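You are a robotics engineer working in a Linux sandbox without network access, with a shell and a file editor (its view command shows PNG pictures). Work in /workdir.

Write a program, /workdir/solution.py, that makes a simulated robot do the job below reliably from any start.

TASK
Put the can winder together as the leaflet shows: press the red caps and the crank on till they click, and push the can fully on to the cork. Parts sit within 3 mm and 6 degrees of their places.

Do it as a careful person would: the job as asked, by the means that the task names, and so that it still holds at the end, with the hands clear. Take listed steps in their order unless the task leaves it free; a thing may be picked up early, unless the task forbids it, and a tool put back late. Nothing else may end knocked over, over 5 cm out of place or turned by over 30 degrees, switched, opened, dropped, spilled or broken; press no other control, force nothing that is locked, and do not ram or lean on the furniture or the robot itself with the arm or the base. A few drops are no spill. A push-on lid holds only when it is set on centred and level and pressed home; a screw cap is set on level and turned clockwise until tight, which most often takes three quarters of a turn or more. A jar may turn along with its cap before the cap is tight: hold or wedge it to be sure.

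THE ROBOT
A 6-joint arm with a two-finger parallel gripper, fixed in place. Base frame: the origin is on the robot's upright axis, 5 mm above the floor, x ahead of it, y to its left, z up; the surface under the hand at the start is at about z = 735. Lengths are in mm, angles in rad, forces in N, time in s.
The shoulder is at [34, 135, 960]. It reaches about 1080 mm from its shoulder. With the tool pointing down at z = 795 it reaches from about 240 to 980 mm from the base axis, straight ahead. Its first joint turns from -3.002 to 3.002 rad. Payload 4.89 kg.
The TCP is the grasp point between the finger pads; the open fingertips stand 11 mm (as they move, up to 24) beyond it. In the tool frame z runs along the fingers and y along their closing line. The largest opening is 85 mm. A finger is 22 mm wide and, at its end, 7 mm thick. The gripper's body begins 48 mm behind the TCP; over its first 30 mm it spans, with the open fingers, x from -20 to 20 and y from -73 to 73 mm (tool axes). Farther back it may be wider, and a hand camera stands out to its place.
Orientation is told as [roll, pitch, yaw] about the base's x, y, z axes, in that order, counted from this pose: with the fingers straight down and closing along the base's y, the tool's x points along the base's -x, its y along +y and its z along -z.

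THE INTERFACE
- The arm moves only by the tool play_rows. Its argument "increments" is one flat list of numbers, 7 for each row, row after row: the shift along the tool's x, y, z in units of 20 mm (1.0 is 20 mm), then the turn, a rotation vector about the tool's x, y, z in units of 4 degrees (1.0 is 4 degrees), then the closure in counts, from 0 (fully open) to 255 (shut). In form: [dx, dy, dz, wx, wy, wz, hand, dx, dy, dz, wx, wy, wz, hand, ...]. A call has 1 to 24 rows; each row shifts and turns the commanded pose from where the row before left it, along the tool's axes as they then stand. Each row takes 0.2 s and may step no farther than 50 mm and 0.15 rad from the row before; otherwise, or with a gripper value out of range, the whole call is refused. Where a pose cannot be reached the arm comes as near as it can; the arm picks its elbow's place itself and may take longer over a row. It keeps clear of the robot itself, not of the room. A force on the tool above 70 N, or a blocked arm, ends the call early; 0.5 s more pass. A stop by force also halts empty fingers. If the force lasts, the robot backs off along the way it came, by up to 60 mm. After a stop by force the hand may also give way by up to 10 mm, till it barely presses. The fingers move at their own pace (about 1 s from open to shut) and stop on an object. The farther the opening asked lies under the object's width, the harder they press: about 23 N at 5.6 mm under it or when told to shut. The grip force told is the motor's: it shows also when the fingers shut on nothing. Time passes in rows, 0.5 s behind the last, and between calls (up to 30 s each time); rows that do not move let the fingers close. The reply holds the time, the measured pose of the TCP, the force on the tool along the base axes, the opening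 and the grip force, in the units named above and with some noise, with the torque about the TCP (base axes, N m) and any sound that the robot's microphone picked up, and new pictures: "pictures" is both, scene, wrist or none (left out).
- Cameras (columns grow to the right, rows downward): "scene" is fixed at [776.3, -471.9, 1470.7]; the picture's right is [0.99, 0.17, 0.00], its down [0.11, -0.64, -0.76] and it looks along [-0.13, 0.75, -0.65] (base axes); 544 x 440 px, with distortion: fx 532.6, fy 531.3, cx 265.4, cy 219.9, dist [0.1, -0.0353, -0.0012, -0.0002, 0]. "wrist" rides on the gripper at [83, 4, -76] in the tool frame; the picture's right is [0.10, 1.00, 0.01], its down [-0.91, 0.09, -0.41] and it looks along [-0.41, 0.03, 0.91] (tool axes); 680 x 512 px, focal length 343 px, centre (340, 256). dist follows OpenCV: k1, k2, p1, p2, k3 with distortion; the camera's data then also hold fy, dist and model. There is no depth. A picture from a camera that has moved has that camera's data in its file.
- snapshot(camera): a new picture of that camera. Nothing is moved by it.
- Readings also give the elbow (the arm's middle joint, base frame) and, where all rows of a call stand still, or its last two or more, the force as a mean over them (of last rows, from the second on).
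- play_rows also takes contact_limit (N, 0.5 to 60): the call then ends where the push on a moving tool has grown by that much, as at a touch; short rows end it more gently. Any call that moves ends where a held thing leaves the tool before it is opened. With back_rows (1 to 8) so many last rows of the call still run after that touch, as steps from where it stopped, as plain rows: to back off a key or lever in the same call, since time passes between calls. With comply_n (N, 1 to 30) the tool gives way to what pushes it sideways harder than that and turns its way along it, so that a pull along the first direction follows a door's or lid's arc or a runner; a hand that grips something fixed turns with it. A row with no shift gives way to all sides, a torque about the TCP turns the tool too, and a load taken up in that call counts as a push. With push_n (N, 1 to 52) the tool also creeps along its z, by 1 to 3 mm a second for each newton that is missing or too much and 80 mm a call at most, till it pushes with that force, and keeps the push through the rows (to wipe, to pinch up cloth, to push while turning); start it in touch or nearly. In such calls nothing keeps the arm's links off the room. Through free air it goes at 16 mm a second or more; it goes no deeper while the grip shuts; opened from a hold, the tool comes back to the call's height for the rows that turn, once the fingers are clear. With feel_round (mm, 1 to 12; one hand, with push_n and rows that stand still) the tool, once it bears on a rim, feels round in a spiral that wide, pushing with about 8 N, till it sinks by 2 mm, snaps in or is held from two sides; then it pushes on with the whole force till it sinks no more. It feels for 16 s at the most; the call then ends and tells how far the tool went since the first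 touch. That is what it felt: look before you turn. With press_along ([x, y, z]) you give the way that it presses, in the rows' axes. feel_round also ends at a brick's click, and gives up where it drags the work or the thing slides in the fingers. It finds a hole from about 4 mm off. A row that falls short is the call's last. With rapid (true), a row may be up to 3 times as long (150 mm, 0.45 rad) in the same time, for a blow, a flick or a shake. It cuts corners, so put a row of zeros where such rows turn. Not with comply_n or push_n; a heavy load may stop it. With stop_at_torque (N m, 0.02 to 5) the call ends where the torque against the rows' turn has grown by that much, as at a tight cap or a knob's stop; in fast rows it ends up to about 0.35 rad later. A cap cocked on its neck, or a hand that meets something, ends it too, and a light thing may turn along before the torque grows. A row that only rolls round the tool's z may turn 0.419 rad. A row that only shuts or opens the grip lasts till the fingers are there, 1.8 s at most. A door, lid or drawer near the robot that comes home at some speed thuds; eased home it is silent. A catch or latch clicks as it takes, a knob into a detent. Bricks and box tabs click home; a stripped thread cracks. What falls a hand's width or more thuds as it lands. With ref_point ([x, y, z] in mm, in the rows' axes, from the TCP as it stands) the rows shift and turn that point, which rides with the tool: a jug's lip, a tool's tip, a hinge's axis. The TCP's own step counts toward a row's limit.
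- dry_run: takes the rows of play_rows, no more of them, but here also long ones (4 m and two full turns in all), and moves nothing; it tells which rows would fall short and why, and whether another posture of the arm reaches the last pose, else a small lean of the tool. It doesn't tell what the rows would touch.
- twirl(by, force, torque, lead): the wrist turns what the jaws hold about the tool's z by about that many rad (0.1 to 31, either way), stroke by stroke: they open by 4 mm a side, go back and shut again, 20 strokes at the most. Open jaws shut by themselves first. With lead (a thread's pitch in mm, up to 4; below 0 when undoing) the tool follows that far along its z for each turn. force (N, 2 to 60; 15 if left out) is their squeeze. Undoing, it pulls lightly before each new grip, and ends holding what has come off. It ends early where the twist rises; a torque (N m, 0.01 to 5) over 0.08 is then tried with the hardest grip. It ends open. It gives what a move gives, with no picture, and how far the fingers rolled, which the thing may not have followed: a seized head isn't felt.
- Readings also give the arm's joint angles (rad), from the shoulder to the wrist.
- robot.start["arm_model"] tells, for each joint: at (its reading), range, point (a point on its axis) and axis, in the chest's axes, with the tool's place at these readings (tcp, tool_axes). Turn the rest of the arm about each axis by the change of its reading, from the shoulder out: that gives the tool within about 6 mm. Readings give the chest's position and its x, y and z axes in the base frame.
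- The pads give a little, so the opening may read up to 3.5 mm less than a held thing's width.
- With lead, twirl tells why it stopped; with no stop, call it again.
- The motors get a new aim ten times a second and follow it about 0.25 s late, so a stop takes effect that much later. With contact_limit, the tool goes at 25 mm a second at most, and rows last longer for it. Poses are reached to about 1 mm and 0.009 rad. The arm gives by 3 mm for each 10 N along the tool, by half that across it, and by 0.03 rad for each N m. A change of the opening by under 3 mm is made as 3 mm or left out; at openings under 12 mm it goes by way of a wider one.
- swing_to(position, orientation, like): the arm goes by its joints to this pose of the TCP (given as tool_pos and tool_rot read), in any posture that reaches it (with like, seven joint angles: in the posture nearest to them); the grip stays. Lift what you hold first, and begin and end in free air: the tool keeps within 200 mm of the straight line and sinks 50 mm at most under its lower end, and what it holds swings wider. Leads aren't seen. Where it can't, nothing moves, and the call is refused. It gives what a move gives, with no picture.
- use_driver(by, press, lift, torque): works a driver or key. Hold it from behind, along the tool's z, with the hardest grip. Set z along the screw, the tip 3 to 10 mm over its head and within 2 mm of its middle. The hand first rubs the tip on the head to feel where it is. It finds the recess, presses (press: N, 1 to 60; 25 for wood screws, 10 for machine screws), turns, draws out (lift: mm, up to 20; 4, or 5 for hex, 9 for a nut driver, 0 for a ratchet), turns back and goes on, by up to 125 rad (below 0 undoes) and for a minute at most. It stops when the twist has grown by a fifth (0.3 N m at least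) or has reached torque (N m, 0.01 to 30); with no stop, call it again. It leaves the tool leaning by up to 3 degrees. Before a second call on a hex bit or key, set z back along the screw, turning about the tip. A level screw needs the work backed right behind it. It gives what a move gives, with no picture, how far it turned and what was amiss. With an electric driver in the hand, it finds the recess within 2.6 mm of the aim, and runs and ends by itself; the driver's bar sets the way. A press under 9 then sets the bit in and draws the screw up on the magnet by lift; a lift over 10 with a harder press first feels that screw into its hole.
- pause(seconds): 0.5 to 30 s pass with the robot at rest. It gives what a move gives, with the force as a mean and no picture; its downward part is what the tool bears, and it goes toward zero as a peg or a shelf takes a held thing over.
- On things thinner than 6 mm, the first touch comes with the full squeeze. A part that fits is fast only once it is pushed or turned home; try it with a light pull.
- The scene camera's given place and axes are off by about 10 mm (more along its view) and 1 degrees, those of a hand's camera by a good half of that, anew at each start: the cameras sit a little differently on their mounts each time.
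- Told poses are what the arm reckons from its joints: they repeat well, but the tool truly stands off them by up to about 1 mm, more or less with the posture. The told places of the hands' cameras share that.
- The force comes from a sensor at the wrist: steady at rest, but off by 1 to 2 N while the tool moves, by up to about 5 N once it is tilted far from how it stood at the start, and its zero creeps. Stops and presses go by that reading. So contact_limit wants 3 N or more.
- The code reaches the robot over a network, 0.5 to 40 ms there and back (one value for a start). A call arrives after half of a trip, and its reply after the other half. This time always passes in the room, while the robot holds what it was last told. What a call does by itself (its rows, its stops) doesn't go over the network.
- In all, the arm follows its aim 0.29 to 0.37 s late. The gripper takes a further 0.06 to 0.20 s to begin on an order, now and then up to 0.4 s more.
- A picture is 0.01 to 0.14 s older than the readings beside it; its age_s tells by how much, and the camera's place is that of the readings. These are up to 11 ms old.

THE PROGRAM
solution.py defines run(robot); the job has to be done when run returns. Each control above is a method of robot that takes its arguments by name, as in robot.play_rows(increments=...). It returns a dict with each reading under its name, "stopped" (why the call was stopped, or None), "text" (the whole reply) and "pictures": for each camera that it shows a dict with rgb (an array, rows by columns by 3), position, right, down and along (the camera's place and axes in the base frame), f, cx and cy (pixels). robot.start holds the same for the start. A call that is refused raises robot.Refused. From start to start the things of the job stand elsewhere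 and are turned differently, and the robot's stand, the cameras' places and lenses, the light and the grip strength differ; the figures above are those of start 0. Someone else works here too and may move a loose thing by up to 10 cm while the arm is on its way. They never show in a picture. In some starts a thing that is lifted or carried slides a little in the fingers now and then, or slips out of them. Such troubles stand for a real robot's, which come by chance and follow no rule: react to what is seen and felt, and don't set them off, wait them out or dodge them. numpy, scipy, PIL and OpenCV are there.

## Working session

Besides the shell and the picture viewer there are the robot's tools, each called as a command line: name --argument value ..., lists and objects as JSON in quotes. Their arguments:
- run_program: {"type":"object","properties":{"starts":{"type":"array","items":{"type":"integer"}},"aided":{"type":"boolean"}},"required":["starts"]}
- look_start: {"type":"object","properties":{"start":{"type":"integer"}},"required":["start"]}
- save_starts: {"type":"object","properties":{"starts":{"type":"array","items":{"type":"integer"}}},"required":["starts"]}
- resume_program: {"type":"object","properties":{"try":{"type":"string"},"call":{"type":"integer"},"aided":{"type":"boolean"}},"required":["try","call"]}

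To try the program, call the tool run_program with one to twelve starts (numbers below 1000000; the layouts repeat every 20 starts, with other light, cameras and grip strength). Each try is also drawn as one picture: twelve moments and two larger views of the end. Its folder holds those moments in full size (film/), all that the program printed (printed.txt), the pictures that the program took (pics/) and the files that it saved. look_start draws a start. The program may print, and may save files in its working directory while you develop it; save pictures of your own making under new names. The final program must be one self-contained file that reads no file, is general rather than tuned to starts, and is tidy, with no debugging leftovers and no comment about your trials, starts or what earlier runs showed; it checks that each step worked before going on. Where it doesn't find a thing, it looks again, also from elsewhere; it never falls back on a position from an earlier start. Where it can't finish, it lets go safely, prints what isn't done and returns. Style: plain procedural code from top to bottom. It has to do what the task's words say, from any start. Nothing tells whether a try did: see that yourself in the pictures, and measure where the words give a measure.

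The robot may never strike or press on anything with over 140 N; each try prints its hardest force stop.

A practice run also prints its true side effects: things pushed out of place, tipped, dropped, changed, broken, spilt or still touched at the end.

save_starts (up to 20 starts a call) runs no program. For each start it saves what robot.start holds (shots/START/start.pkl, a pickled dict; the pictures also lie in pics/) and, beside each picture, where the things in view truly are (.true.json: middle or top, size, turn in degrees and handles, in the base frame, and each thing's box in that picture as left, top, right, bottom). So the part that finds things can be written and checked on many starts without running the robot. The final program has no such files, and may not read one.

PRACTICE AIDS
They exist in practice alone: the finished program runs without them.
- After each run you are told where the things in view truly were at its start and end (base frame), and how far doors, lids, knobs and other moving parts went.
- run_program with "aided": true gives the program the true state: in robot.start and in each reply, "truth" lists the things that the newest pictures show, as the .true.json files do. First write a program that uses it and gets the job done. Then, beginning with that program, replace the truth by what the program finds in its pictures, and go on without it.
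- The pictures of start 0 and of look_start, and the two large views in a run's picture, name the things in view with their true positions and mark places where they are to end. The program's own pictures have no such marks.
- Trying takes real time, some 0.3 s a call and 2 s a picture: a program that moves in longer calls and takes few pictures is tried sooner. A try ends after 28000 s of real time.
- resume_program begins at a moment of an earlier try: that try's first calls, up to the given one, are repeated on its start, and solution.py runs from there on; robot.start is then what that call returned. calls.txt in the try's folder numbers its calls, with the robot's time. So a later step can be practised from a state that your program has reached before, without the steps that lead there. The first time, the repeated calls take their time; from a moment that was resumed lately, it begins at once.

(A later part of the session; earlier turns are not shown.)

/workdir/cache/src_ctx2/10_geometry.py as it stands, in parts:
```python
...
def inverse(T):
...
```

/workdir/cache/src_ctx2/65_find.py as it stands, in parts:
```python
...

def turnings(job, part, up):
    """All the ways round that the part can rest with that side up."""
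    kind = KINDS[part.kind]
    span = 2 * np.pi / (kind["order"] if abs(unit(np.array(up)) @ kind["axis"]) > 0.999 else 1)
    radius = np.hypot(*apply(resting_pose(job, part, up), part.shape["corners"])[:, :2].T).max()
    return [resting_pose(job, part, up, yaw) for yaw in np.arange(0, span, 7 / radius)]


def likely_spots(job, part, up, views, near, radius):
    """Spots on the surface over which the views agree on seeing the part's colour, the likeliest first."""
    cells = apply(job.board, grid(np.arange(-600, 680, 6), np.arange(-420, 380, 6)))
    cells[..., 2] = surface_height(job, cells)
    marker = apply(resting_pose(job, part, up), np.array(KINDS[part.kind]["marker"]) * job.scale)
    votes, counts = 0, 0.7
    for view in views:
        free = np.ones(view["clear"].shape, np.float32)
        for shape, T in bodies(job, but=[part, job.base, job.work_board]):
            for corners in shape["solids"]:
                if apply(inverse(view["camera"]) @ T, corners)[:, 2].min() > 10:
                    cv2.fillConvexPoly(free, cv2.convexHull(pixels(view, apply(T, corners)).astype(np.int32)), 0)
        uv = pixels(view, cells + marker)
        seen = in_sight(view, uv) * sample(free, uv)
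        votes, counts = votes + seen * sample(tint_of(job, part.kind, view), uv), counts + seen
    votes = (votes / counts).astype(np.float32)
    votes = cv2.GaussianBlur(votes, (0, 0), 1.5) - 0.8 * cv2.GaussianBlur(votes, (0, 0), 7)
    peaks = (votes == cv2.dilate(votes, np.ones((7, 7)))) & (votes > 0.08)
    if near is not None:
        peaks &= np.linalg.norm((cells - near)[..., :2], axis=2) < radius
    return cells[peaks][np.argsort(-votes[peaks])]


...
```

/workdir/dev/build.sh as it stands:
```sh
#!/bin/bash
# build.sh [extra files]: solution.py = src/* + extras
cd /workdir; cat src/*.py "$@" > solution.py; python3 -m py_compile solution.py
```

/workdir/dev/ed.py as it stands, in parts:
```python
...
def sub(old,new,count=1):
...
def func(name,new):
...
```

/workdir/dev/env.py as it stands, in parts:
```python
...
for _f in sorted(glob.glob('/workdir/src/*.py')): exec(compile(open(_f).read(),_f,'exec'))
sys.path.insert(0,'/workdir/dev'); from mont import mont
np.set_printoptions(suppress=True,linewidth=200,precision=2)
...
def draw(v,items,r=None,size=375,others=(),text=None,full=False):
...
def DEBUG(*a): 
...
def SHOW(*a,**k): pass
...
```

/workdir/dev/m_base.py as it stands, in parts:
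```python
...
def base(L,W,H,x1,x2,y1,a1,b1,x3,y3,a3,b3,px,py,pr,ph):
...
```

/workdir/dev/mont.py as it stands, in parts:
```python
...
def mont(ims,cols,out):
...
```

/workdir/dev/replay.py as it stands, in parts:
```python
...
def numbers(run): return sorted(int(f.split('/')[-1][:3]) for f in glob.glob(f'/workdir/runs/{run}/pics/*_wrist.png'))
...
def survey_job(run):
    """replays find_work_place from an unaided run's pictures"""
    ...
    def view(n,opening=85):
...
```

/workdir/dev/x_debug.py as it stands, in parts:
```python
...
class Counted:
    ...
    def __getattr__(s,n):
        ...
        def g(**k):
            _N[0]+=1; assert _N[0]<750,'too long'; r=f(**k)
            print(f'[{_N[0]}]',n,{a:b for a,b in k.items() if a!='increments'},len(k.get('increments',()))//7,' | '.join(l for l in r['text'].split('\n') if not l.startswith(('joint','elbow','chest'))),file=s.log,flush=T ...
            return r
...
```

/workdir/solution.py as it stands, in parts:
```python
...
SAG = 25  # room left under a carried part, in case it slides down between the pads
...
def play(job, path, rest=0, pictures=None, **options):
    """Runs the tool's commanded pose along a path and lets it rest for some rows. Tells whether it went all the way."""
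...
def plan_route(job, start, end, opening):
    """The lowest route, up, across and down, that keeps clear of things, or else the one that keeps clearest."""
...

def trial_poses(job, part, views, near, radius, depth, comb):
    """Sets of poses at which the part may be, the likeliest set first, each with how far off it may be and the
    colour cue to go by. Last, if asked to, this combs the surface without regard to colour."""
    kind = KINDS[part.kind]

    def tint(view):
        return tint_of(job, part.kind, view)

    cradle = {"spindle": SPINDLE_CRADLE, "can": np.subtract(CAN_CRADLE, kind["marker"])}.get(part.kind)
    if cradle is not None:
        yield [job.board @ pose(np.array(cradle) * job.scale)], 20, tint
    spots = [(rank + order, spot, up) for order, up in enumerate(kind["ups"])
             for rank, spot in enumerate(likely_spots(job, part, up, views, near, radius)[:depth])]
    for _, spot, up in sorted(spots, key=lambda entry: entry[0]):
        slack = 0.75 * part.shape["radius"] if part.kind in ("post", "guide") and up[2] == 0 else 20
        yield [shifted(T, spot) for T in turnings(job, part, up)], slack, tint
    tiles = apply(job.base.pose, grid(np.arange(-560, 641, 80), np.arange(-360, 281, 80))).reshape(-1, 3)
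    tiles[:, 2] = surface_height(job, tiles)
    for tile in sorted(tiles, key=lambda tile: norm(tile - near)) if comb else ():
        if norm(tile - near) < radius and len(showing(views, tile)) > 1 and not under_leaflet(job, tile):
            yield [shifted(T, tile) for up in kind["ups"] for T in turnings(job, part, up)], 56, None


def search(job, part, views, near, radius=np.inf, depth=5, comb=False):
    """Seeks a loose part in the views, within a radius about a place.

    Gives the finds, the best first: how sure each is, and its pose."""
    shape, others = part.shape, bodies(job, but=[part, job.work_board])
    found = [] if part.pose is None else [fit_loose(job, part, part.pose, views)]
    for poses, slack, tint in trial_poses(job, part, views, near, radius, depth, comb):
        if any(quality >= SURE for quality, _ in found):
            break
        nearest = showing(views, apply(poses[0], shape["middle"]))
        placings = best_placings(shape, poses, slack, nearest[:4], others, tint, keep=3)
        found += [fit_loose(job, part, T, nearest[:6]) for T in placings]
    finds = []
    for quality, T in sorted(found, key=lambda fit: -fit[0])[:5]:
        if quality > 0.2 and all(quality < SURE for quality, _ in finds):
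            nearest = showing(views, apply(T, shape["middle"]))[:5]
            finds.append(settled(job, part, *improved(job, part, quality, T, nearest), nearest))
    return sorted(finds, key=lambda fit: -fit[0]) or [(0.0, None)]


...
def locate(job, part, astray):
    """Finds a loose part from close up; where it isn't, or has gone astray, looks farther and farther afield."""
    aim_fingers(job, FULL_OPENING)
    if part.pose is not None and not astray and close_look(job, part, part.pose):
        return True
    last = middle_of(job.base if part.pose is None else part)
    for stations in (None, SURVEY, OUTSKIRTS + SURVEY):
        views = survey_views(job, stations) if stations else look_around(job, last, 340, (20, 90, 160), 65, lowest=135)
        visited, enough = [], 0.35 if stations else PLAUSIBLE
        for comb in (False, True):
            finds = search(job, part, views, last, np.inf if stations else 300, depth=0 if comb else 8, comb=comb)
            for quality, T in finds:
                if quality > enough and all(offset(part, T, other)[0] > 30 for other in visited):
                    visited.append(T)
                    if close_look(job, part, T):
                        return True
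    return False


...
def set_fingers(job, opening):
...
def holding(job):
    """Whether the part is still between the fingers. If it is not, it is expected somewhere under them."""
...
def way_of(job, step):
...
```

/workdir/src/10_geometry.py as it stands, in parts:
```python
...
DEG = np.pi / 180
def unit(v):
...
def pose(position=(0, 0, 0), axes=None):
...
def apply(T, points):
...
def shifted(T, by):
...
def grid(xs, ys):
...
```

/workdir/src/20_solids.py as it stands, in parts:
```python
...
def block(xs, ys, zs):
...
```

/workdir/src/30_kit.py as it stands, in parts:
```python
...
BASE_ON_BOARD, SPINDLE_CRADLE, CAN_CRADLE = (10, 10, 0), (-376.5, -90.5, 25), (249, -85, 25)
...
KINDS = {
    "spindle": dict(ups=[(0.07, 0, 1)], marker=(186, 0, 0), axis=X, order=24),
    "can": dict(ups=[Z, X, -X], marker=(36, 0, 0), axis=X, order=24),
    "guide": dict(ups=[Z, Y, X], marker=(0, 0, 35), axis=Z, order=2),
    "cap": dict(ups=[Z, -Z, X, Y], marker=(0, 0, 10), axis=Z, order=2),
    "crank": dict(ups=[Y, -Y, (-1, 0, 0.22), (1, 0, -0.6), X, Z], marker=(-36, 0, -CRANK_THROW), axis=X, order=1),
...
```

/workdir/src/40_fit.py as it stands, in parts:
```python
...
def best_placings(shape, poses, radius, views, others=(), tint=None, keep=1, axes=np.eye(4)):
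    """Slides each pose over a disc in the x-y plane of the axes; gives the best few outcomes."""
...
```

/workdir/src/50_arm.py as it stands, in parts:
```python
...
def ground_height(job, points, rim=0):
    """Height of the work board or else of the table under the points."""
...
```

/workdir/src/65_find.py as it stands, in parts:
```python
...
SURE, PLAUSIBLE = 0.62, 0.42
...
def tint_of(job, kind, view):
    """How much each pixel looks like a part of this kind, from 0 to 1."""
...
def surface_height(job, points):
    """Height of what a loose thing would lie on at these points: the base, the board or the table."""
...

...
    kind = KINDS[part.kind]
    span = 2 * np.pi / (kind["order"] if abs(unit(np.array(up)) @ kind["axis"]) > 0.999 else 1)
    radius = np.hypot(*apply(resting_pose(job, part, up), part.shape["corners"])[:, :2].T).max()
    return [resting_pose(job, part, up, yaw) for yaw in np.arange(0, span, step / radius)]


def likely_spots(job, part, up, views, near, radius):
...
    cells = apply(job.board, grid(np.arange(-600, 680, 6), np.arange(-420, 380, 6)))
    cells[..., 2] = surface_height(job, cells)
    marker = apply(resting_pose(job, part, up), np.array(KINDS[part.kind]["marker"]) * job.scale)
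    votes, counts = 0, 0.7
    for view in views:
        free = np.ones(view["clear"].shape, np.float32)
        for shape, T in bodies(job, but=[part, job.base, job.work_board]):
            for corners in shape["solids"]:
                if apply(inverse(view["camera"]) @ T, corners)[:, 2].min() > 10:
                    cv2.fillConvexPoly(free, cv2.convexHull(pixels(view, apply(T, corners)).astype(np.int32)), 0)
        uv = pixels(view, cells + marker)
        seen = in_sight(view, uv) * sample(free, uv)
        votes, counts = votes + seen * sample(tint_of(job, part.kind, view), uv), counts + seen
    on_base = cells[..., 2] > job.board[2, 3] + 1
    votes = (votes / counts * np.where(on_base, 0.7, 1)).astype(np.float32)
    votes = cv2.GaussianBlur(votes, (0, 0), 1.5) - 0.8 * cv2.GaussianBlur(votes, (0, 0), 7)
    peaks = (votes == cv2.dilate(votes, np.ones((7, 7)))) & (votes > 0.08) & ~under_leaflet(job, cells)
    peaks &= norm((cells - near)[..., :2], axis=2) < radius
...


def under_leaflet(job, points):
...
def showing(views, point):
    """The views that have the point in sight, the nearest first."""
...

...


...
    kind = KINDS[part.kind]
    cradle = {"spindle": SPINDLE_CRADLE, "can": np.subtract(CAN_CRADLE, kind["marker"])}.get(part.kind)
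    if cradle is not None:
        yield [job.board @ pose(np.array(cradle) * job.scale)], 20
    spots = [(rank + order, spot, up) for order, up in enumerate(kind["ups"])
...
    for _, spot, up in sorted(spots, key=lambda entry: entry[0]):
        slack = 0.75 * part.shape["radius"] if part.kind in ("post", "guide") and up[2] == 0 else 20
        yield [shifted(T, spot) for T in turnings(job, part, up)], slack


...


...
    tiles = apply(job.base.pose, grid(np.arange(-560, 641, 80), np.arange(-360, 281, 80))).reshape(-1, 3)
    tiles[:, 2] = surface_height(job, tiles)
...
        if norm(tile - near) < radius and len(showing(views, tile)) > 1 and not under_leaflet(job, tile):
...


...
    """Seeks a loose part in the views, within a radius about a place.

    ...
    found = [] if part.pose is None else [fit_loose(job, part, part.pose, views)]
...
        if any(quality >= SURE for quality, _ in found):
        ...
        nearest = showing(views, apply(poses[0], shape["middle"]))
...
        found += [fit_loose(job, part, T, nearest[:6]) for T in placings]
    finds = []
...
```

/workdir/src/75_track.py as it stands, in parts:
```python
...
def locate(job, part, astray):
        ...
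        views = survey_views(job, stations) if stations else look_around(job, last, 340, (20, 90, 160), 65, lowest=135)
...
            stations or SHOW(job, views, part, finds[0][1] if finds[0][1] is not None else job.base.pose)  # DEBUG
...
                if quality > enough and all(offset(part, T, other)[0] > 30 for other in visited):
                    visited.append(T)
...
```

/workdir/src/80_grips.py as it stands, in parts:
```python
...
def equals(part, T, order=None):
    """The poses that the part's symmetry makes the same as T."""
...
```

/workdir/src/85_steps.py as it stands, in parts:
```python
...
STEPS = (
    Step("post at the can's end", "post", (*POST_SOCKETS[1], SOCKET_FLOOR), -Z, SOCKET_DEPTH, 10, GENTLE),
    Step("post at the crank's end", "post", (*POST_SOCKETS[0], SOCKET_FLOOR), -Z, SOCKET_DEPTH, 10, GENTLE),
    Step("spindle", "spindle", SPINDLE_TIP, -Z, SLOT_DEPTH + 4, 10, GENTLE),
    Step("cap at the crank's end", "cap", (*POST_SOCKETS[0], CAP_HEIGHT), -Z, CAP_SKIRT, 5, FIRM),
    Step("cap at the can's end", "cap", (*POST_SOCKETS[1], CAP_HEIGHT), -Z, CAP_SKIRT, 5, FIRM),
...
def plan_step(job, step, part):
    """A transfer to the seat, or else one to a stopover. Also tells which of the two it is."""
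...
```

View /workdir/view/a.png

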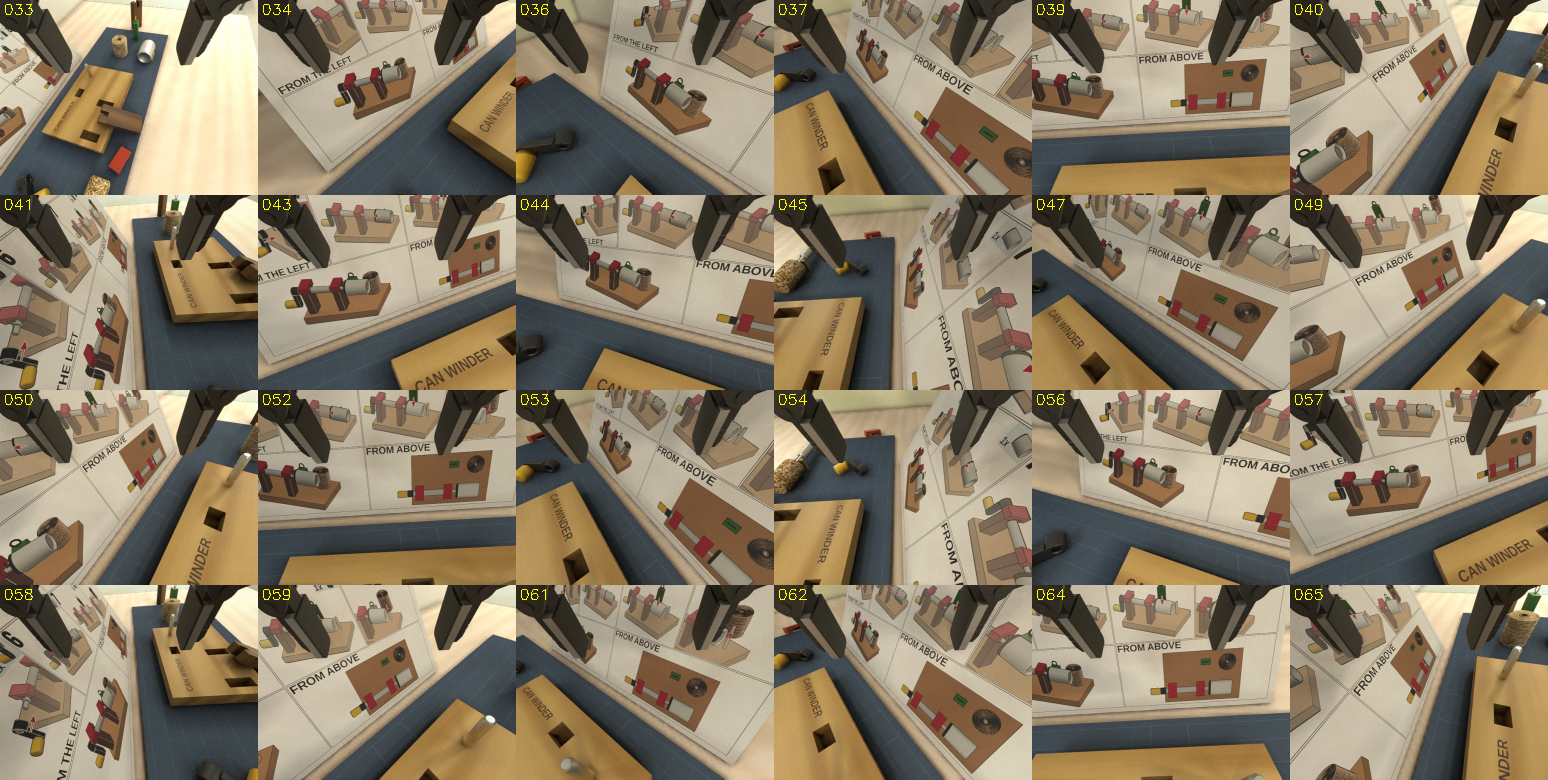

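save_starts --starts '[220]'

```text
shots/220: start.pkl, pics/000_scene.true.json, pics/000_wrist.true.json
```

```bash
cd /workdir && sed -n '/^def best_placings/,$p' src/40_fit.py; python3 - <<'E'
import sys; sys.path.insert(0,'dev')
from ed import *
func('trial_poses','''
# Each of the three ways to search yields sets of poses at which the part may be, the likeliest set first,
# each with how far off it may be.


def resting_trials(job, part, views, near, radius, depth):
    """The part in its cradle, or flat on the surface where its colour shows."""
    kind = KINDS[part.kind]
    cradle = {"spindle": SPINDLE_CRADLE, "can": np.subtract(CAN_CRADLE, kind["marker"])}.get(part.kind)
    if cradle is not None:
        yield [job.board @ pose(np.array(cradle) * job.scale)], 20
    spots = [(rank + order, spot, up) for order, up in enumerate(kind["ups"])
             for rank, (_, spot) in enumerate(likely_spots(job, part, up, views, near, radius)[:depth])]
    for _, spot, up in sorted(spots, key=lambda entry: entry[0]):
        slack = 0.75 * part.shape["radius"] if part.kind in ("post", "guide") and up[2] == 0 else 20
        yield [shifted(T, spot) for T in turnings(job, part, up)], slack


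def leaning_trials(job, part, views, near, radius, depth):
    """The part propped up at any slant where its colour shows."""
    ups, spots = [], []
    for up in unit(block(*[np.linspace(-1, 1, 12)] * 3)):
        twins = [T[:3, :3] @ up for T in equals(part, np.eye(4))]
        if not ups or np.inner(ups, twins).max() < np.cos(16 * DEG):
            ups.append(up)
    voted = [entry for up in KINDS[part.kind]["ups"] for entry in likely_spots(job, part, up, views, near, radius)]
    for _, spot in sorted(voted, key=lambda entry: -entry[0])[:depth]:
        if all(norm((spot - other)[:2]) > 35 for other in spots):
            spots.append(spot)
            for floor in np.unique([ground_height(job, spot), spot[2]]):
                yield [shifted(T, (*spot[:2], floor)) for up in ups for T in turnings(job, part, up, 10)], 40


def combing_trials(job, part, views, near, radius, depth):
    """The part flat on the surface anywhere, whatever the colour there."""
    tiles = apply(job.base.pose, grid(np.arange(-560, 641, 80), np.arange(-360, 281, 80))).reshape(-1, 3)
    tiles[:, 2] = surface_height(job, tiles)
    for tile in sorted(tiles, key=lambda tile: norm(tile - near)):
        if norm(tile - near) < radius and len(showing(views, tile)) > 1 and not under_leaflet(job, tile):
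            yield [shifted(T, tile) for up in KINDS[part.kind]["ups"][:depth] for T in turnings(job, part, up)], 56
''')
sub('def search(job, part, views, near, radius=np.inf, depth=5, comb=False):','def search(job, part, views, near, radius=np.inf, depth=5, trials=resting_trials):')
sub('''    for poses, slack, tint in trial_poses(job, part, views, near, radius, depth, comb):''','''    tint = None if trials is combing_trials else lambda view: tint_of(job, part.kind, view)
    for poses, slack in trials(job, part, views, near, radius, depth):''')
sub('placings = best_placings(shape, poses, slack, nearest[:4], others, tint, keep=3)','placings = best_placings(shape, poses, slack, nearest[:4], others, tint, keep=3 + len(poses) // 200)')
sub('''def turnings(job, part, up):
    """All the ways round that the part can rest with that side up."""''','''def turnings(job, part, up, step=7):
    """All the ways round that the part can rest with that side up, its rim a step apart."""''')
sub('np.arange(0, span, 7 / radius)','np.arange(0, span, step / radius)')
sub('''    """Spots on the surface over which the views agree on seeing the part's colour, the likeliest first."""''','''    """Spots on the surface over which the views agree on seeing the part's colour: vote and spot, the best first."""''')
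sub('''    return cells[peaks][np.argsort(-votes[peaks])]''','''    return sorted(zip(votes[peaks], cells[peaks]), key=lambda entry: -entry[0])''')
sub('''        visited, enough = [], 0.35 if stations else PLAUSIBLE
        for comb in (False, True):
            finds = search(job, part, views, last, np.inf if stations else 300, depth=0 if comb else 8, comb=comb)
            stations or SHOW(job, views, part, finds[0][1] if finds[0][1] is not None else job.base.pose)  # DEBUG
            for quality, T in finds:
''','''        finds, visited = [], []
        for trials, enough in ((resting_trials, 0.56), (leaning_trials, 0.5), (combing_trials, 0.38)):
            finds += search(job, part, views, last, np.inf if stations else 300, depth=8, trials=trials)
            finds.sort(key=lambda find: -find[0])
            stations or SHOW(job, views, part, finds[0][1] if finds[0][1] is not None else job.base.pose)  # DEBUG
            for quality, T in finds[:6]:
''')
E
cat > /tmp/r4.py <<'E'
import sys; sys.path.insert(0,'/workdir/dev')
from replay import *
import env
run='029_start220'; job=survey_job(run); N=numbers(run); print(N[9:20]); os.environ['V']='1'
p=min((t for t in job.things if t.kind=='post'),key=lambda t:t.pose[0,3]); p.pose=None
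i=N.index(33); views=[job.view(n) for n in N[i-2:i+1]]; ims=[]
for tr in (env.resting_trials,env.leaning_trials):
    t=time.time(); F=search(job,p,views,np.array([640,290,780]),300,8,tr); print(time.time()-t,[(round(q,2),apply(T,p.shape['middle']).round()) for q,T in F])
    ims+=[draw(v,[(p.shape,F[0][1])],size=250) for v in views]
mont(ims,6,'/workdir/view/a.png')
p.pose=F[0][1]; plan,direct=plan_step(job,STEPS[0],p); print(direct,plan.demerit)
E
cd dev; python3 /tmp/r4.py
```

```text
def best_placings(shape, poses, radius, views, others=(), tint=None, keep=1, axes=np.eye(4)):
    """Slides each pose over a disc in the x-y plane of the axes; gives the best few outcomes."""
    shifts = grid(*[np.arange(-radius, radius + 1, 4)] * 2).reshape(-1, 3)
    shifts = shifts[norm(shifts, axis=1) <= radius + 2] @ axes[:3, :3].T
    outcomes = []
    for T in poses:
        merit = rate_shifts(shape, T, shifts, views, others, tint)
        outcomes.append((merit.max(), shifted(T, shifts[merit.argmax()])))
    return [T for _, T in sorted(outcomes, key=lambda outcome: -outcome[0])[:keep]]
[13, 14, 16, 18, 19, 26, 30, 31, 33, 34, 36]
search post 96 [0.39 0.38 0.38 0.37 0.35] [0.45 0.49 0.45 0.51 0.39]
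21.950809240341187 [(np.float64(0.51), array([691., 395., 791.])), (np.float64(0.49), array([705., 381., 791.])), (np.float64(0.45), array([727., 337., 789.])), (np.float64(0.45), array([727., 337., 789.])), (np.float64(0.39), array([764., 302., 787.]))]
search post 12 [0.79 0.79 0.79 0.79 0.69] [0.79]
18.722850561141968 [(np.float64(0.79), array([605., 281., 774.]))]
True 6.860052628759664
```

View /workdir/view/a.png

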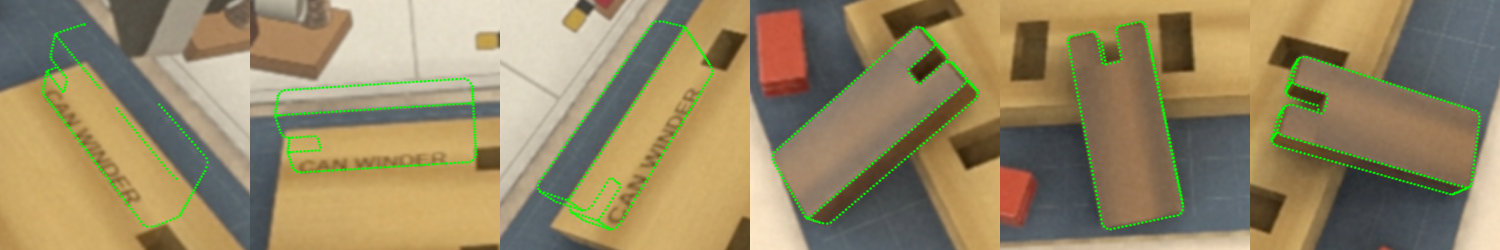

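```bash
cd /workdir && sed -i 's/_N\[0\]<750/_N[0]<900/' dev/x_debug.py && cat > dev/x_drop.py <<'E'

_fit_on=fit_on; _dropped=[]
def fit_on(job, step, plan):
    rng=np.random.default_rng(int(abs(job.robot.start['pictures']['wrist']['f'])*10)+STEPS.index(step) if step.kind=='post' else int(abs(job.robot.start['pictures']['wrist']['f'])*10)+7*len(step.name)+ord(step.name[1]))
    if step.name not in _dropped and rng.random()<0.7:
        _dropped.append(step.name)
        end=shifted(plan.goal@plan.grip.tool,Z*(SAG+15)-way_of(job,step)*(step.stretch+19))
        path=plan_route(job,job.aim,end,job.width); n=int(len(path)*rng.uniform(0.35,1.05))
        play(job,path[:n],rest=1); DEBUG('DROP',step.kind,apply(inverse(job.base.pose)@job.tool@job.hold,job.held.shape['middle']))
        set_fingers(job,job.width+9); play(job,[],rest=3)
        if not holding(job): return False
    _dropped.append(step.name)
    return _fit_on(job,step,plan)
E
dev/build.sh dev/x_debug.py dev/x_drop.py; grep -c DROP solution.py; df -h /workdir | tail -1
```

```text
1
/dev/vda        252G   15G   67G  18% /
```

run_program --starts '[2000,2002,2004,2005,2008,2015]' --aided true

```text
start 2000: the program ran to its end; ended at 1798 s after 647 calls; force stops 0; side effects: none; picture: runs/031_start2000/film.png
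truly, at the start (base frame, mm): slotted post middle [601.0, 252.0, 793.0], turned 68.0 degrees; slotted post middle [974.0, 36.0, 785.0], turned -171.0 degrees; winder spindle middle [445.0, 437.0, 767.0], turned -135.0 degrees; edged can middle [788.0, 102.0, 766.0], turned 45.0 degrees; twine spool middle [849.0, 169.0, 771.0], turned -170.0 degrees; green twine guide middle [894.0, 83.0, 786.0], turned -37.0 degrees; red post cap middle [534.0, 319.0, 751.0], turned -150.0 degrees; red post cap middle [449.0, 638.0, 748.0], turned -16.0 degrees; crank middle [565.0, 491.0, 755.0], turned 1.0 degrees
truly, at the end (base frame, mm): slotted post middle [663.0, 299.0, 804.0], turned -45.0 degrees; slotted post middle [604.0, 358.0, 804.0], turned 135.0 degrees; winder spindle middle [652.0, 310.0, 841.0], turned -135.0 degrees; edged can middle [704.0, 258.0, 841.0], turned -135.0 degrees; twine spool middle [770.0, 300.0, 799.0], turned -170.0 degrees; green twine guide middle [730.0, 345.0, 797.0], turned 135.0 degrees; red post cap middle [663.0, 299.0, 854.0], turned 135.0 degrees; red post cap middle [604.0, 358.0, 854.0], turned 135.0 degrees; crank middle [574.0, 389.0, 820.0], turned 38.0 degrees; winder base middle [693.0, 321.0, 781.0], turned -45.0 degrees; blue work board middle [680.0, 321.0, 753.0], turned -45.0 degrees; can winder leaflet middle [831.0, 514.0, 868.0], turned -45.0 degrees
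The can winder is assembled.

start 2002: the program ran to its end; ended at 1491 s after 707 calls; force stops 0; side effects: none; picture: runs/031_start2002/film.png
truly, at the start (base frame, mm): slotted post middle [788.0, 218.0, 807.0], turned -128.0 degrees; slotted post middle [460.0, 312.0, 807.0], turned -147.0 degrees; winder spindle middle [271.0, 528.0, 779.0], turned -132.0 degrees; edged can middle [652.0, 190.0, 779.0], turned 48.0 degrees; twine spool middle [670.0, 324.0, 784.0], turned 167.0 degrees; green twine guide middle [763.0, 173.0, 800.0], turned 24.0 degrees; red post cap middle [307.0, 566.0, 763.0], turned -152.0 degrees; red post cap middle [347.0, 376.0, 759.0], turned -98.0 degrees; crank middle [411.0, 609.0, 766.0], turned 62.0 degrees; winder base middle [540.0, 418.0, 794.0], turned -42.0 degrees; blue work board middle [526.0, 417.0, 765.0], turned -42.0 degrees
truly, at the end (base frame, mm): slotted post middle [443.0, 452.0, 819.0], turned 138.0 degrees; slotted post middle [510.0, 392.0, 819.0], turned 138.0 degrees; winder spindle middle [497.0, 403.0, 858.0], turned 47.0 degrees; edged can middle [554.0, 350.0, 858.0], turned 47.0 degrees; twine spool middle [623.0, 399.0, 814.0], turned -147.0 degrees; green twine guide middle [579.0, 445.0, 811.0], turned 138.0 degrees; red post cap middle [443.0, 452.0, 872.0], turned 138.0 degrees; red post cap middle [510.0, 392.0, 872.0], turned -42.0 degrees; crank middle [410.0, 483.0, 836.0], turned 18.0 degrees; winder base middle [540.0, 418.0, 794.0], turned -42.0 degrees; blue work board middle [526.0, 417.0, 765.0], turned -42.0 degrees; can winder leaflet middle [697.0, 605.0, 878.0], turned -42.0 degrees
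The can winder is assembled.

start 2004: the program ran to its end; ended at 1244 s after 519 calls; force stops 0; side effects: none; picture: runs/031_start2004/film.png
truly, at the start (base frame, mm): slotted post middle [620.0, -373.0, 796.0], turned 127.0 degrees; slotted post middle [507.0, -284.0, 796.0], turned -5.0 degrees; winder spindle middle [519.0, 130.0, 769.0], turned -177.0 degrees; edged can middle [548.0, -358.0, 769.0], turned 3.0 degrees; twine spool middle [618.0, -305.0, 774.0], turned 88.0 degrees; green twine guide middle [613.0, -426.0, 789.0], turned -139.0 degrees; red post cap middle [689.0, 197.0, 753.0], turned -95.0 degrees; red post cap middle [698.0, 278.0, 750.0], turned -42.0 degrees; crank middle [636.0, 96.0, 756.0], turned 11.0 degrees; blue work board middle [616.0, -118.0, 755.0], turned -87.0 degrees; winder base middle [626.0, -127.0, 783.0], turned -87.0 degrees
truly, at the end (base frame, mm): slotted post middle [585.0, -38.0, 807.0], turned 92.0 degrees; slotted post middle [589.0, -124.0, 807.0], turned -87.0 degrees; winder spindle middle [589.0, -108.0, 844.0], turned -178.0 degrees; edged can middle [592.0, -183.0, 844.0], turned 179.0 degrees; twine spool middle [671.0, -196.0, 802.0], turned 89.0 degrees; green twine guide middle [671.0, -134.0, 800.0], turned -87.0 degrees; red post cap middle [585.0, -38.0, 858.0], turned -88.0 degrees; red post cap middle [589.0, -124.0, 858.0], turned -88.0 degrees; crank middle [584.0, 5.0, 823.0], turned -2.0 degrees; winder base middle [627.0, -126.0, 783.0], turned -87.0 degrees; blue work board middle [617.0, -118.0, 755.0], turned -87.0 degrees; can winder leaflet middle [864.0, -120.0, 869.0], turned -87.0 degrees
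The can winder is assembled.

start 2005: the program ran to its end; ended at 1049 s after 424 calls; force stops 0; side effects: none; picture: runs/031_start2005/film.png
truly, at the start (base frame, mm): slotted post middle [546.0, 126.0, 755.0], turned 118.0 degrees; slotted post middle [805.0, -26.0, 795.0], turned -145.0 degrees; winder spindle middle [434.0, 444.0, 767.0], turned -139.0 degrees; edged can middle [773.0, 63.0, 767.0], turned 41.0 degrees; twine spool middle [870.0, 222.0, 772.0], turned -162.0 degrees; green twine guide middle [856.0, 29.0, 788.0], turned 119.0 degrees; red post cap middle [448.0, 600.0, 751.0], turned -160.0 degrees; red post cap middle [590.0, 582.0, 751.0], turned 155.0 degrees; crank middle [578.0, 509.0, 754.0], turned -166.0 degrees; winder base middle [688.0, 302.0, 783.0], turned -49.0 degrees; blue work board middle [674.0, 303.0, 753.0], turned -49.0 degrees
truly, at the end (base frame, mm): slotted post middle [597.0, 348.0, 807.0], turned -49.0 degrees; slotted post middle [656.0, 280.0, 807.0], turned 131.0 degrees; winder spindle middle [644.0, 292.0, 846.0], turned -139.0 degrees; edged can middle [695.0, 233.0, 846.0], turned -140.0 degrees; twine spool middle [769.0, 274.0, 802.0], turned -157.0 degrees; green twine guide middle [730.0, 325.0, 800.0], turned 131.0 degrees; red post cap middle [656.0, 280.0, 860.0], turned 131.0 degrees; red post cap middle [597.0, 348.0, 860.0], turned 131.0 degrees; crank middle [568.0, 382.0, 824.0], turned -1.0 degrees; winder base middle [689.0, 303.0, 783.0], turned -49.0 degrees; blue work board middle [675.0, 304.0, 753.0], turned -49.0 degrees; can winder leaflet middle [867.0, 470.0, 866.0], turned -49.0 degrees
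The can winder is assembled.

start 2008: the program ran to its end; ended at 948 s after 414 calls; force stops 0; side effects: none; picture: runs/031_start2008/film.png
truly, at the start (base frame, mm): slotted post middle [843.0, 60.0, 805.0], turned -94.0 degrees; slotted post middle [654.0, -10.0, 755.0], turned 68.0 degrees; winder spindle middle [459.0, 405.0, 778.0], turned -139.0 degrees; edged can middle [786.0, 37.0, 778.0], turned 41.0 degrees; twine spool middle [871.0, 184.0, 783.0], turned -178.0 degrees; green twine guide middle [879.0, -21.0, 798.0], turned 156.0 degrees; red post cap middle [426.0, 548.0, 761.0], turned -112.0 degrees; red post cap middle [496.0, 484.0, 762.0], turned 20.0 degrees; crank middle [591.0, 445.0, 765.0], turned -29.0 degrees
truly, at the end (base frame, mm): slotted post middle [672.0, 247.0, 817.0], turned -49.0 degrees; slotted post middle [617.0, 312.0, 817.0], turned 131.0 degrees; winder spindle middle [662.0, 259.0, 854.0], turned 41.0 degrees; edged can middle [711.0, 202.0, 854.0], turned -140.0 degrees; twine spool middle [782.0, 241.0, 811.0], turned -155.0 degrees; green twine guide middle [745.0, 290.0, 809.0], turned 131.0 degrees; red post cap middle [672.0, 247.0, 867.0], turned 131.0 degrees; red post cap middle [617.0, 312.0, 868.0], turned -49.0 degrees; crank middle [588.0, 346.0, 833.0], turned -32.0 degrees; winder base middle [705.0, 269.0, 793.0], turned -49.0 degrees; blue work board middle [691.0, 270.0, 764.0], turned -49.0 degrees; can winder leaflet middle [884.0, 436.0, 878.0], turned -49.0 degrees
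The can winder is assembled.

start 2015: the program ran to its end; ended at 1184 s after 265 calls; force stops 0; side effects: none; picture: runs/031_start2015/film.png
truly, at the start (base frame, mm): slotted post middle [518.0, 531.0, 803.0], turned -76.0 degrees; slotted post middle [335.0, 455.0, 803.0], turned -172.0 degrees; winder spindle middle [6.0, 518.0, 776.0], turned -97.0 degrees; edged can middle [486.0, 466.0, 776.0], turned 83.0 degrees; twine spool middle [442.0, 531.0, 781.0], turned 142.0 degrees; green twine guide middle [578.0, 523.0, 796.0], turned 101.0 degrees; red post cap middle [14.0, 452.0, 757.0], turned -47.0 degrees; red post cap middle [-143.0, 607.0, 752.0], turned 94.0 degrees; crank middle [76.0, 631.0, 764.0], turned 24.0 degrees; winder base middle [274.0, 580.0, 791.0], turned -7.0 degrees; blue work board middle [264.0, 572.0, 763.0], turned -7.0 degrees
truly, at the end (base frame, mm): slotted post middle [181.0, 554.0, 814.0], turned 173.0 degrees; slotted post middle [265.0, 543.0, 814.0], turned 173.0 degrees; winder spindle middle [87.0, 403.0, 764.0], turned -120.0 degrees; edged can middle [486.0, 466.0, 776.0], turned 83.0 degrees; twine spool middle [442.0, 531.0, 781.0], turned 142.0 degrees; green twine guide middle [578.0, 523.0, 796.0], turned 101.0 degrees; red post cap middle [14.0, 452.0, 757.0], turned -47.0 degrees; red post cap middle [-143.0, 607.0, 752.0], turned 94.0 degrees; crank middle [76.0, 631.0, 764.0], turned 24.0 degrees; winder base middle [274.0, 580.0, 791.0], turned -7.0 degrees; blue work board middle [264.0, 572.0, 763.0], turned -7.0 degrees; can winder leaflet middle [321.0, 812.0, 877.0], turned -7.0 degrees
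Not done: spindle; cap at the crank's end; cap at the can's end; crank; can; twine guide; spool
```

```bash
cd /workdir && python3 dev/brief.py 031 2>&1 | tail -60; ls runs/031_start2015 | head -50; wc -l src/*.py
```

```text
031_start2000 |pos |pos DROPpos@46 LOSTpos@49 stop@55 LOSTpos@62 |spi DROPspi@103 LOSTspi@106 loc@112:.4 loc@114:.43 loc@117:.4 loc@119:.38 WIDE@119 loc@131:.37 loc@133:.57 loc@136:.4 loc@138:.38 loc@140:.46 loc@143:.34 WIDE@143 loc@162:.39 loc@164:.48 loc@167:.36 loc@169:.42 |spi loc@174:.62 loc@177:.39 fol@182cap LOSTspi@193 MISGRASP@208 LOSTspi@222 MISGRASP@234 LOSTspi@247 fol@253cap LOSTspi@260 fol@266cap |cap DROPcap@296 LOSTcap@299 stop@305 20Ns |cap DROPcap@362 LOSTcap@365 18Ns |cra DROPcra@406 LOSTcra@409 3Ns TU@440 |can DROPcan@463 LOSTcan@466 5N TU@506 |gui DROPgui@533 LOSTgui@536 stop@542 stop@561 |spo DROPspo@615 LOSTspo@618 |Non 
     pos -1,0,-1 pos 0,0,-1 spi -1,0,0 cap 0,0,0 cap -1,0,0 cra -2,1,0 can -1,1,0 gui 0,0,-1 spo -1,1,-1 >> OK
031_start2002 |pos DROPpos@21 LOSTpos@24 |pos DROPpos@59 LOSTpos@62 |spi |cap DROPcap@106 LOSTcap@109 stop@115 h@141(1,0d,q0.5) pre@153:0.08 21Ns |cap DROPcap@193 LOSTcap@196 loc@202:.67 stop@205 11N NH@239 11N NH@260 12N NH@267 13N NH@275 12N NH@287 12N NH@306 19Ns |cra 3Ns TU@353 |can DROPcan@376 LOSTcan@379 7N TU@420 |gui DROPgui@446 LOSTgui@449 stop@455 h@464(1,0d,q0.56) NH@496 NH@515 NH@528 NH@547 NH@568 NH@584 NH@594 NH@613 h@616(2,0d) stop@625 |spo |Non 
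     pos 0,0,1 pos 0,-1,1 spi -1,0,1 cap 0,-1,2 cap 0,0,2 cra -1,0,2 can -1,-1,1 gui 1,1,1 spo 0,0,2 >> OK
031_start2004 |pos DROPpos@18 LOSTpos@21 |pos |spi DROPspi@87 LOSTspi@90 loc@96:.37 loc@98:.6 loc@101:.42 loc@103:.45 loc@106:.4 loc@108:.89 loc@111:.0 WIDE@111 |cap DROPcap@154 LOSTcap@157 stop@163 h@188(0,0d,q0.58) 29Ns |cap DROPcap@216 LOSTcap@219 34Ns |cra DROPcra@260 LOSTcra@263 2Ns TU@301 TU@315 |can POP@378 POP@378 8Np PRESScap@384 60N PRESScap@407 60N TU@431 |gui DROPgui@458 LOSTgui@461 |spo |Non 
     pos 1,0,-1 pos 1,0,-1 spi 0,1,-1 cap 1,0,1 cap 1,0,1 cra 0,0,0 can 0,1,-1 gui 0,0,0 spo 0,1,0 >> OK
031_start2005 |pos |pos DROPpos@44 LOSTpos@47 |spi DROPspi@64 LOSTspi@67 |cap DROPcap@100 LOSTcap@103 stop@109 30Ns |cap DROPcap@164 LOSTcap@167 30N PRESScap@202 31Ns |cra DROPcra@230 LOSTcra@233 LOSTcra@245 2Ns TU@280 |can 5N TU@323 TU@334 TU@345 |gui |spo DROPspo@393 LOSTspo@396 |Non 
     pos 1,0,0 pos 0,-1,0 spi 0,-2,0 cap 0,-1,1 cap 1,0,1 cra 0,0,1 can 0,-2,0 gui 0,0,1 spo 0,0,1 >> OK
031_start2008 |pos |pos DROPpos@43 LOSTpos@46 |spi |cap DROPcap@111 LOSTcap@114 24N PRESScap@147 34Ns |cap DROPcap@175 LOSTcap@178 loc@184:.43 19Ns |cra 2Ns TU@249 |can DROPcan@272 LOSTcan@275 6N TU@315 |gui DROPgui@342 LOSTgui@345 |spo DROPspo@380 LOSTspo@383 |Non 
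     pos 0,-1,0 pos 1,0,0 spi 0,-1,0 cap 1,0,1 cap 0,-1,0 cra -1,0,1 can -1,-1,0 gui 1,0,0 spo 0,0,0 >> OK
031_start2015 |pos DROPpos@18 LOSTpos@21 |pos DROPpos@62 LOSTpos@65 loc@71:.53 loc@74:.55 loc@78:.51 loc@80:.61 loc@83:.61 loc@87:.78 loc@89:.64 loc@92:.7 stop@96 |spi DROPspi@146 LOSTspi@149 loc@155:.0 WIDE@155 loc@167:.0 loc@169:.0 WIDE@169 loc@189:.42 loc@192:.92 loc@196:.0 loc@198:.48 loc@201:.49 loc@205:.39 loc@207:.35 loc@209:.34 |spi loc@214:.54 loc@217:.39 loc@222:.0 WIDE@222 loc@234:.0 WIDE@234 loc@254:.0 loc@256:.34 loc@258:.46 loc@261:.36 |spi 
     pos 0,0,-1 pos 0,0,-1 spi -144,-161,-87 cap -153,-121,-107 cap -238,-121,-107 cra -72,64,-66 can 170,-50,-75 gui 299,-63,-11 spo 102,-67,-28 >> Not done: spindle; cap at the crank's end; cap at the can's end; crank; can; twine guide; spool
calls.txt
d001_post@12.pkl
d002_post@13.pkl
d005_post@25.pkl
d007_post@27.pkl
d008_post@28.pkl
d012_post@50.pkl
d014_post@52.pkl
d015_post@53.pkl
d018_post@69.pkl
d021_post@69.pkl
d023_post@71.pkl
d026_post@74.pkl
d030_post@78.pkl
d032_post@80.pkl
d035_post@83.pkl
d039_post@87.pkl
d041_post@89.pkl
d044_post@92.pkl
d048_post@96.pkl
d049_post@98.pkl
d053_post@113.pkl
d055_post@115.pkl
d056_post@116.pkl
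d060_post@137.pkl
d062_spindle@139.pkl
d063_spindle@140.pkl
d066_spindle@153.pkl
d066_spindle@155.pkl
d069_spindle@155.pkl
d072_spindle@155.pkl
d072_spindle@167.pkl
d074_spindle@169.pkl
d076_spindle@189.pkl
d079_spindle@192.pkl
d083_spindle@196.pkl
d085_spindle@198.pkl
d088_spindle@201.pkl
d092_spindle@205.pkl
d094_spindle@207.pkl
d096_spindle@209.pkl
d099_post@212.pkl
d101_spindle@214.pkl
d104_spindle@217.pkl
d107_spindle@220.pkl
d107_spindle@222.pkl
d110_spindle@222.pkl
d113_spindle@222.pkl
d113_spindle@234.pkl
d115_spindle@254.pkl
   15 src/00_head.py
   47 src/10_geometry.py
   68 src/20_solids.py
   69 src/30_kit.py
  188 src/40_fit.py
  271 src/50_arm.py
   79 src/60_views.py
  253 src/65_find.py
  121 src/70_survey.py
  144 src/75_track.py
  182 src/80_grips.py
  136 src/82_handle.py
  163 src/85_steps.py
  137 src/87_mend.py
   70 src/90_run.py
 1943 total
```

```bash
cd /workdir && cut -c1-220 runs/031_start2015/log.txt | tail -80
```

```text
[139] plan True (np.float64(1.346451668109859), np.float64(18.54360724913728))
[140] pregrasp 0.79 [0.5 0.1]
[142] at grasp [ 0.13  0.38 -0.53] [ 0.4 -0.5  0.1]
[144] closed 18.5 18.54 72.7 [ 0.12 -0.4   0.23]
[146] DROP spindle [-98.24 -56.69 180.51]
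[149] LOST spindle None
[150] around
[153] search spindle 8 [0.67 0.42 0.42 0.42 0.21] [0.67]
[155] search spindle 2 [0. 0.] []
[155] locate spindle 0 0.0 False
[155] search spindle 7 [0.67 0.51 0.39 0.25 0.22] [0.67]
[155] search spindle 76 [0.67 0.67 0.49 0.42 0.41] [0.67]
[155] WIDE
[165] search spindle 26 [0.5  0.5  0.38 0.38 0.38] [0.72]
[167] search spindle 2 [0. 0.] []
[167] locate spindle 0 0.0 False
[167] search spindle 49 [0.58 0.57 0.42 0.41 0.39] [0.72]
[167] search spindle 220 [0.73 0.53 0.5  0.5  0.42] [0.77]
[169] search spindle 14 [0.19 0.18 0.15 0.14 0.11] []
[169] locate spindle 2 0.0 False
[169] WIDE
[187] search spindle 26 [0.39 0.39 0.39 0.39 0.38] [0.39 0.39 0.39 0.39 0.38]
[187] search spindle 43 [0.44 0.44 0.39 0.38 0.38] [0.44 0.44 0.39 0.41 0.4 ]
[187] search spindle 274 [0.5  0.5  0.5  0.41 0.39] [0.65]
[189] search spindle 17 [0.22 0.22 0.21 0.21 0.2 ] [0.22 0.42 0.21 0.35 0.22]
[189] locate spindle 2 0.42 [170.1  50. ]
[192] search spindle 17 [0.92 0.92 0.7  0.29 0.28] [0.92]
[192] locate spindle 3 0.92 [170.  66.]
[196] search spindle 14 [0.15 0.14 0.14 0.13 0.13] []
[196] locate spindle 4 0.0 False
[198] search spindle 17 [0.47 0.36 0.35 0.34 0.32] [0.47 0.39 0.39 0.48 0.37]
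[198] locate spindle 2 0.48 [103.9  82.8]
[201] search spindle 17 [0.45 0.37 0.35 0.33 0.31] [0.48 0.4  0.46 0.33 0.49]
[201] locate spindle 3 0.49 [135.7 170.6]
[205] search spindle 17 [0.39 0.3  0.29 0.28 0.24] [0.39 0.33 0.36 0.33 0.24]
[205] locate spindle 4 0.39 [ 45.4 173.1]
[207] search spindle 17 [0.35 0.31 0.31 0.31 0.29] [0.35 0.31 0.31 0.31 0.33]
[207] locate spindle 2 0.35 [ 34.  171.9]
[209] search spindle 17 [0.32 0.3  0.29 0.29 0.29] [0.32 0.32 0.34 0.29 0.31]
[209] locate spindle 2 0.34 [ 57.5 168.2]
[212] base 0.91 1 [ 0.13  0.15 -0.01] 0.0
[212] check post at the crank's end 0.79 0.99 [-0.17  0.52  0.09] [ 0.13 -0.01  0.05]
[212] check post at the can's end 0.85 1.0 [ 0.16 -0.33 -0.53] [-0.15 -0.15 -0.26]
[212] FINAL pos 0,0,-1 pos 0,0,-1 spi -144,-161,-87 cap -153,-121,-107 cap -238,-121,-107 cra -72,64,-66 can 170,-50,-75 gui 299,-63,-11 spo 102,-67,-28
[212] askew? [-0.12 -0.19] 0 0.0
[212] ===== spindle
[214] search spindle 17 [0.42 0.41 0.4  0.33 0.31] [0.51 0.54 0.5  0.44 0.5 ]
[214] locate spindle 2 0.54 [165.8 177.6]
[217] search spindle 17 [0.33 0.31 0.29 0.29 0.28] [0.39 0.31 0.37 0.29 0.34]
[217] locate spindle 3 0.39 [134.4   3.4]
[217] around
[220] search spindle 11 [0.68 0.42 0.42 0.42 0.39] [0.68]
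[222] search spindle 2 [0. 0.] []
[222] locate spindle 0 0.0 False
[222] search spindle 7 [0.67 0.49 0.41 0.38 0.32] [0.67]
[222] search spindle 76 [0.68 0.68 0.51 0.51 0.47] [0.68]
[222] WIDE
[232] search spindle 26 [0.52 0.51 0.51 0.39 0.37] [0.71]
[234] search spindle 2 [0. 0.] []
[234] locate spindle 0 0.0 False
[234] search spindle 49 [0.58 0.57 0.4  0.39 0.37] [0.71]
[234] search spindle 343 [0.52 0.51 0.51 0.44 0.44] [0.71]
[234] WIDE
[252] search spindle 26 [0.39 0.39 0.37 0.37 0.37] [0.39 0.39 0.37 0.37 0.37]
[252] search spindle 43 [0.38 0.38 0.38 0.37 0.37] [0.38 0.38 0.38 0.37 0.37]
[252] search spindle 274 [0.52 0.5  0.49 0.43 0.39] [0.66]
[254] search spindle 17 [0.18 0.17 0.16 0.16 0.16] []
[254] locate spindle 2 0.0 False
[256] search spindle 17 [0.34 0.34 0.31 0.3  0.29] [0.34 0.34 0.31 0.3  0.32]
[256] locate spindle 2 0.34 [45.9  4.1]
[258] search spindle 17 [0.34 0.33 0.33 0.32 0.32] [0.39 0.41 0.33 0.32 0.46]
[258] locate spindle 2 0.46 [118.9 150. ]
[261] search spindle 17 [0.32 0.3  0.3  0.3  0.27] [0.32 0.35 0.35 0.36 0.31]
[261] locate spindle 3 0.36 [143.    6.5]
[264] base 0.9 1 [-0.1   0.04 -0.04] 0.01
[264] check post at the crank's end 0.79 0.99 [-0.19  0.64 -0.  ] [0.25 0.02 0.05]
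[264] check post at the can's end 0.84 0.99 [ 0.3  -0.31 -0.45] [-0.13 -0.26 -0.21]
[264] FINAL pos 0,0,-1 pos 0,0,-1 spi -144,-161,-87 cap -153,-121,-107 cap -238,-121,-107 cra -72,64,-66 can 170,-50,-75 gui 299,-63,-11 spo 102,-67,-28
[264] askew? [-0.18 -0.15] 0 0.0
[264] ===== spindle
```

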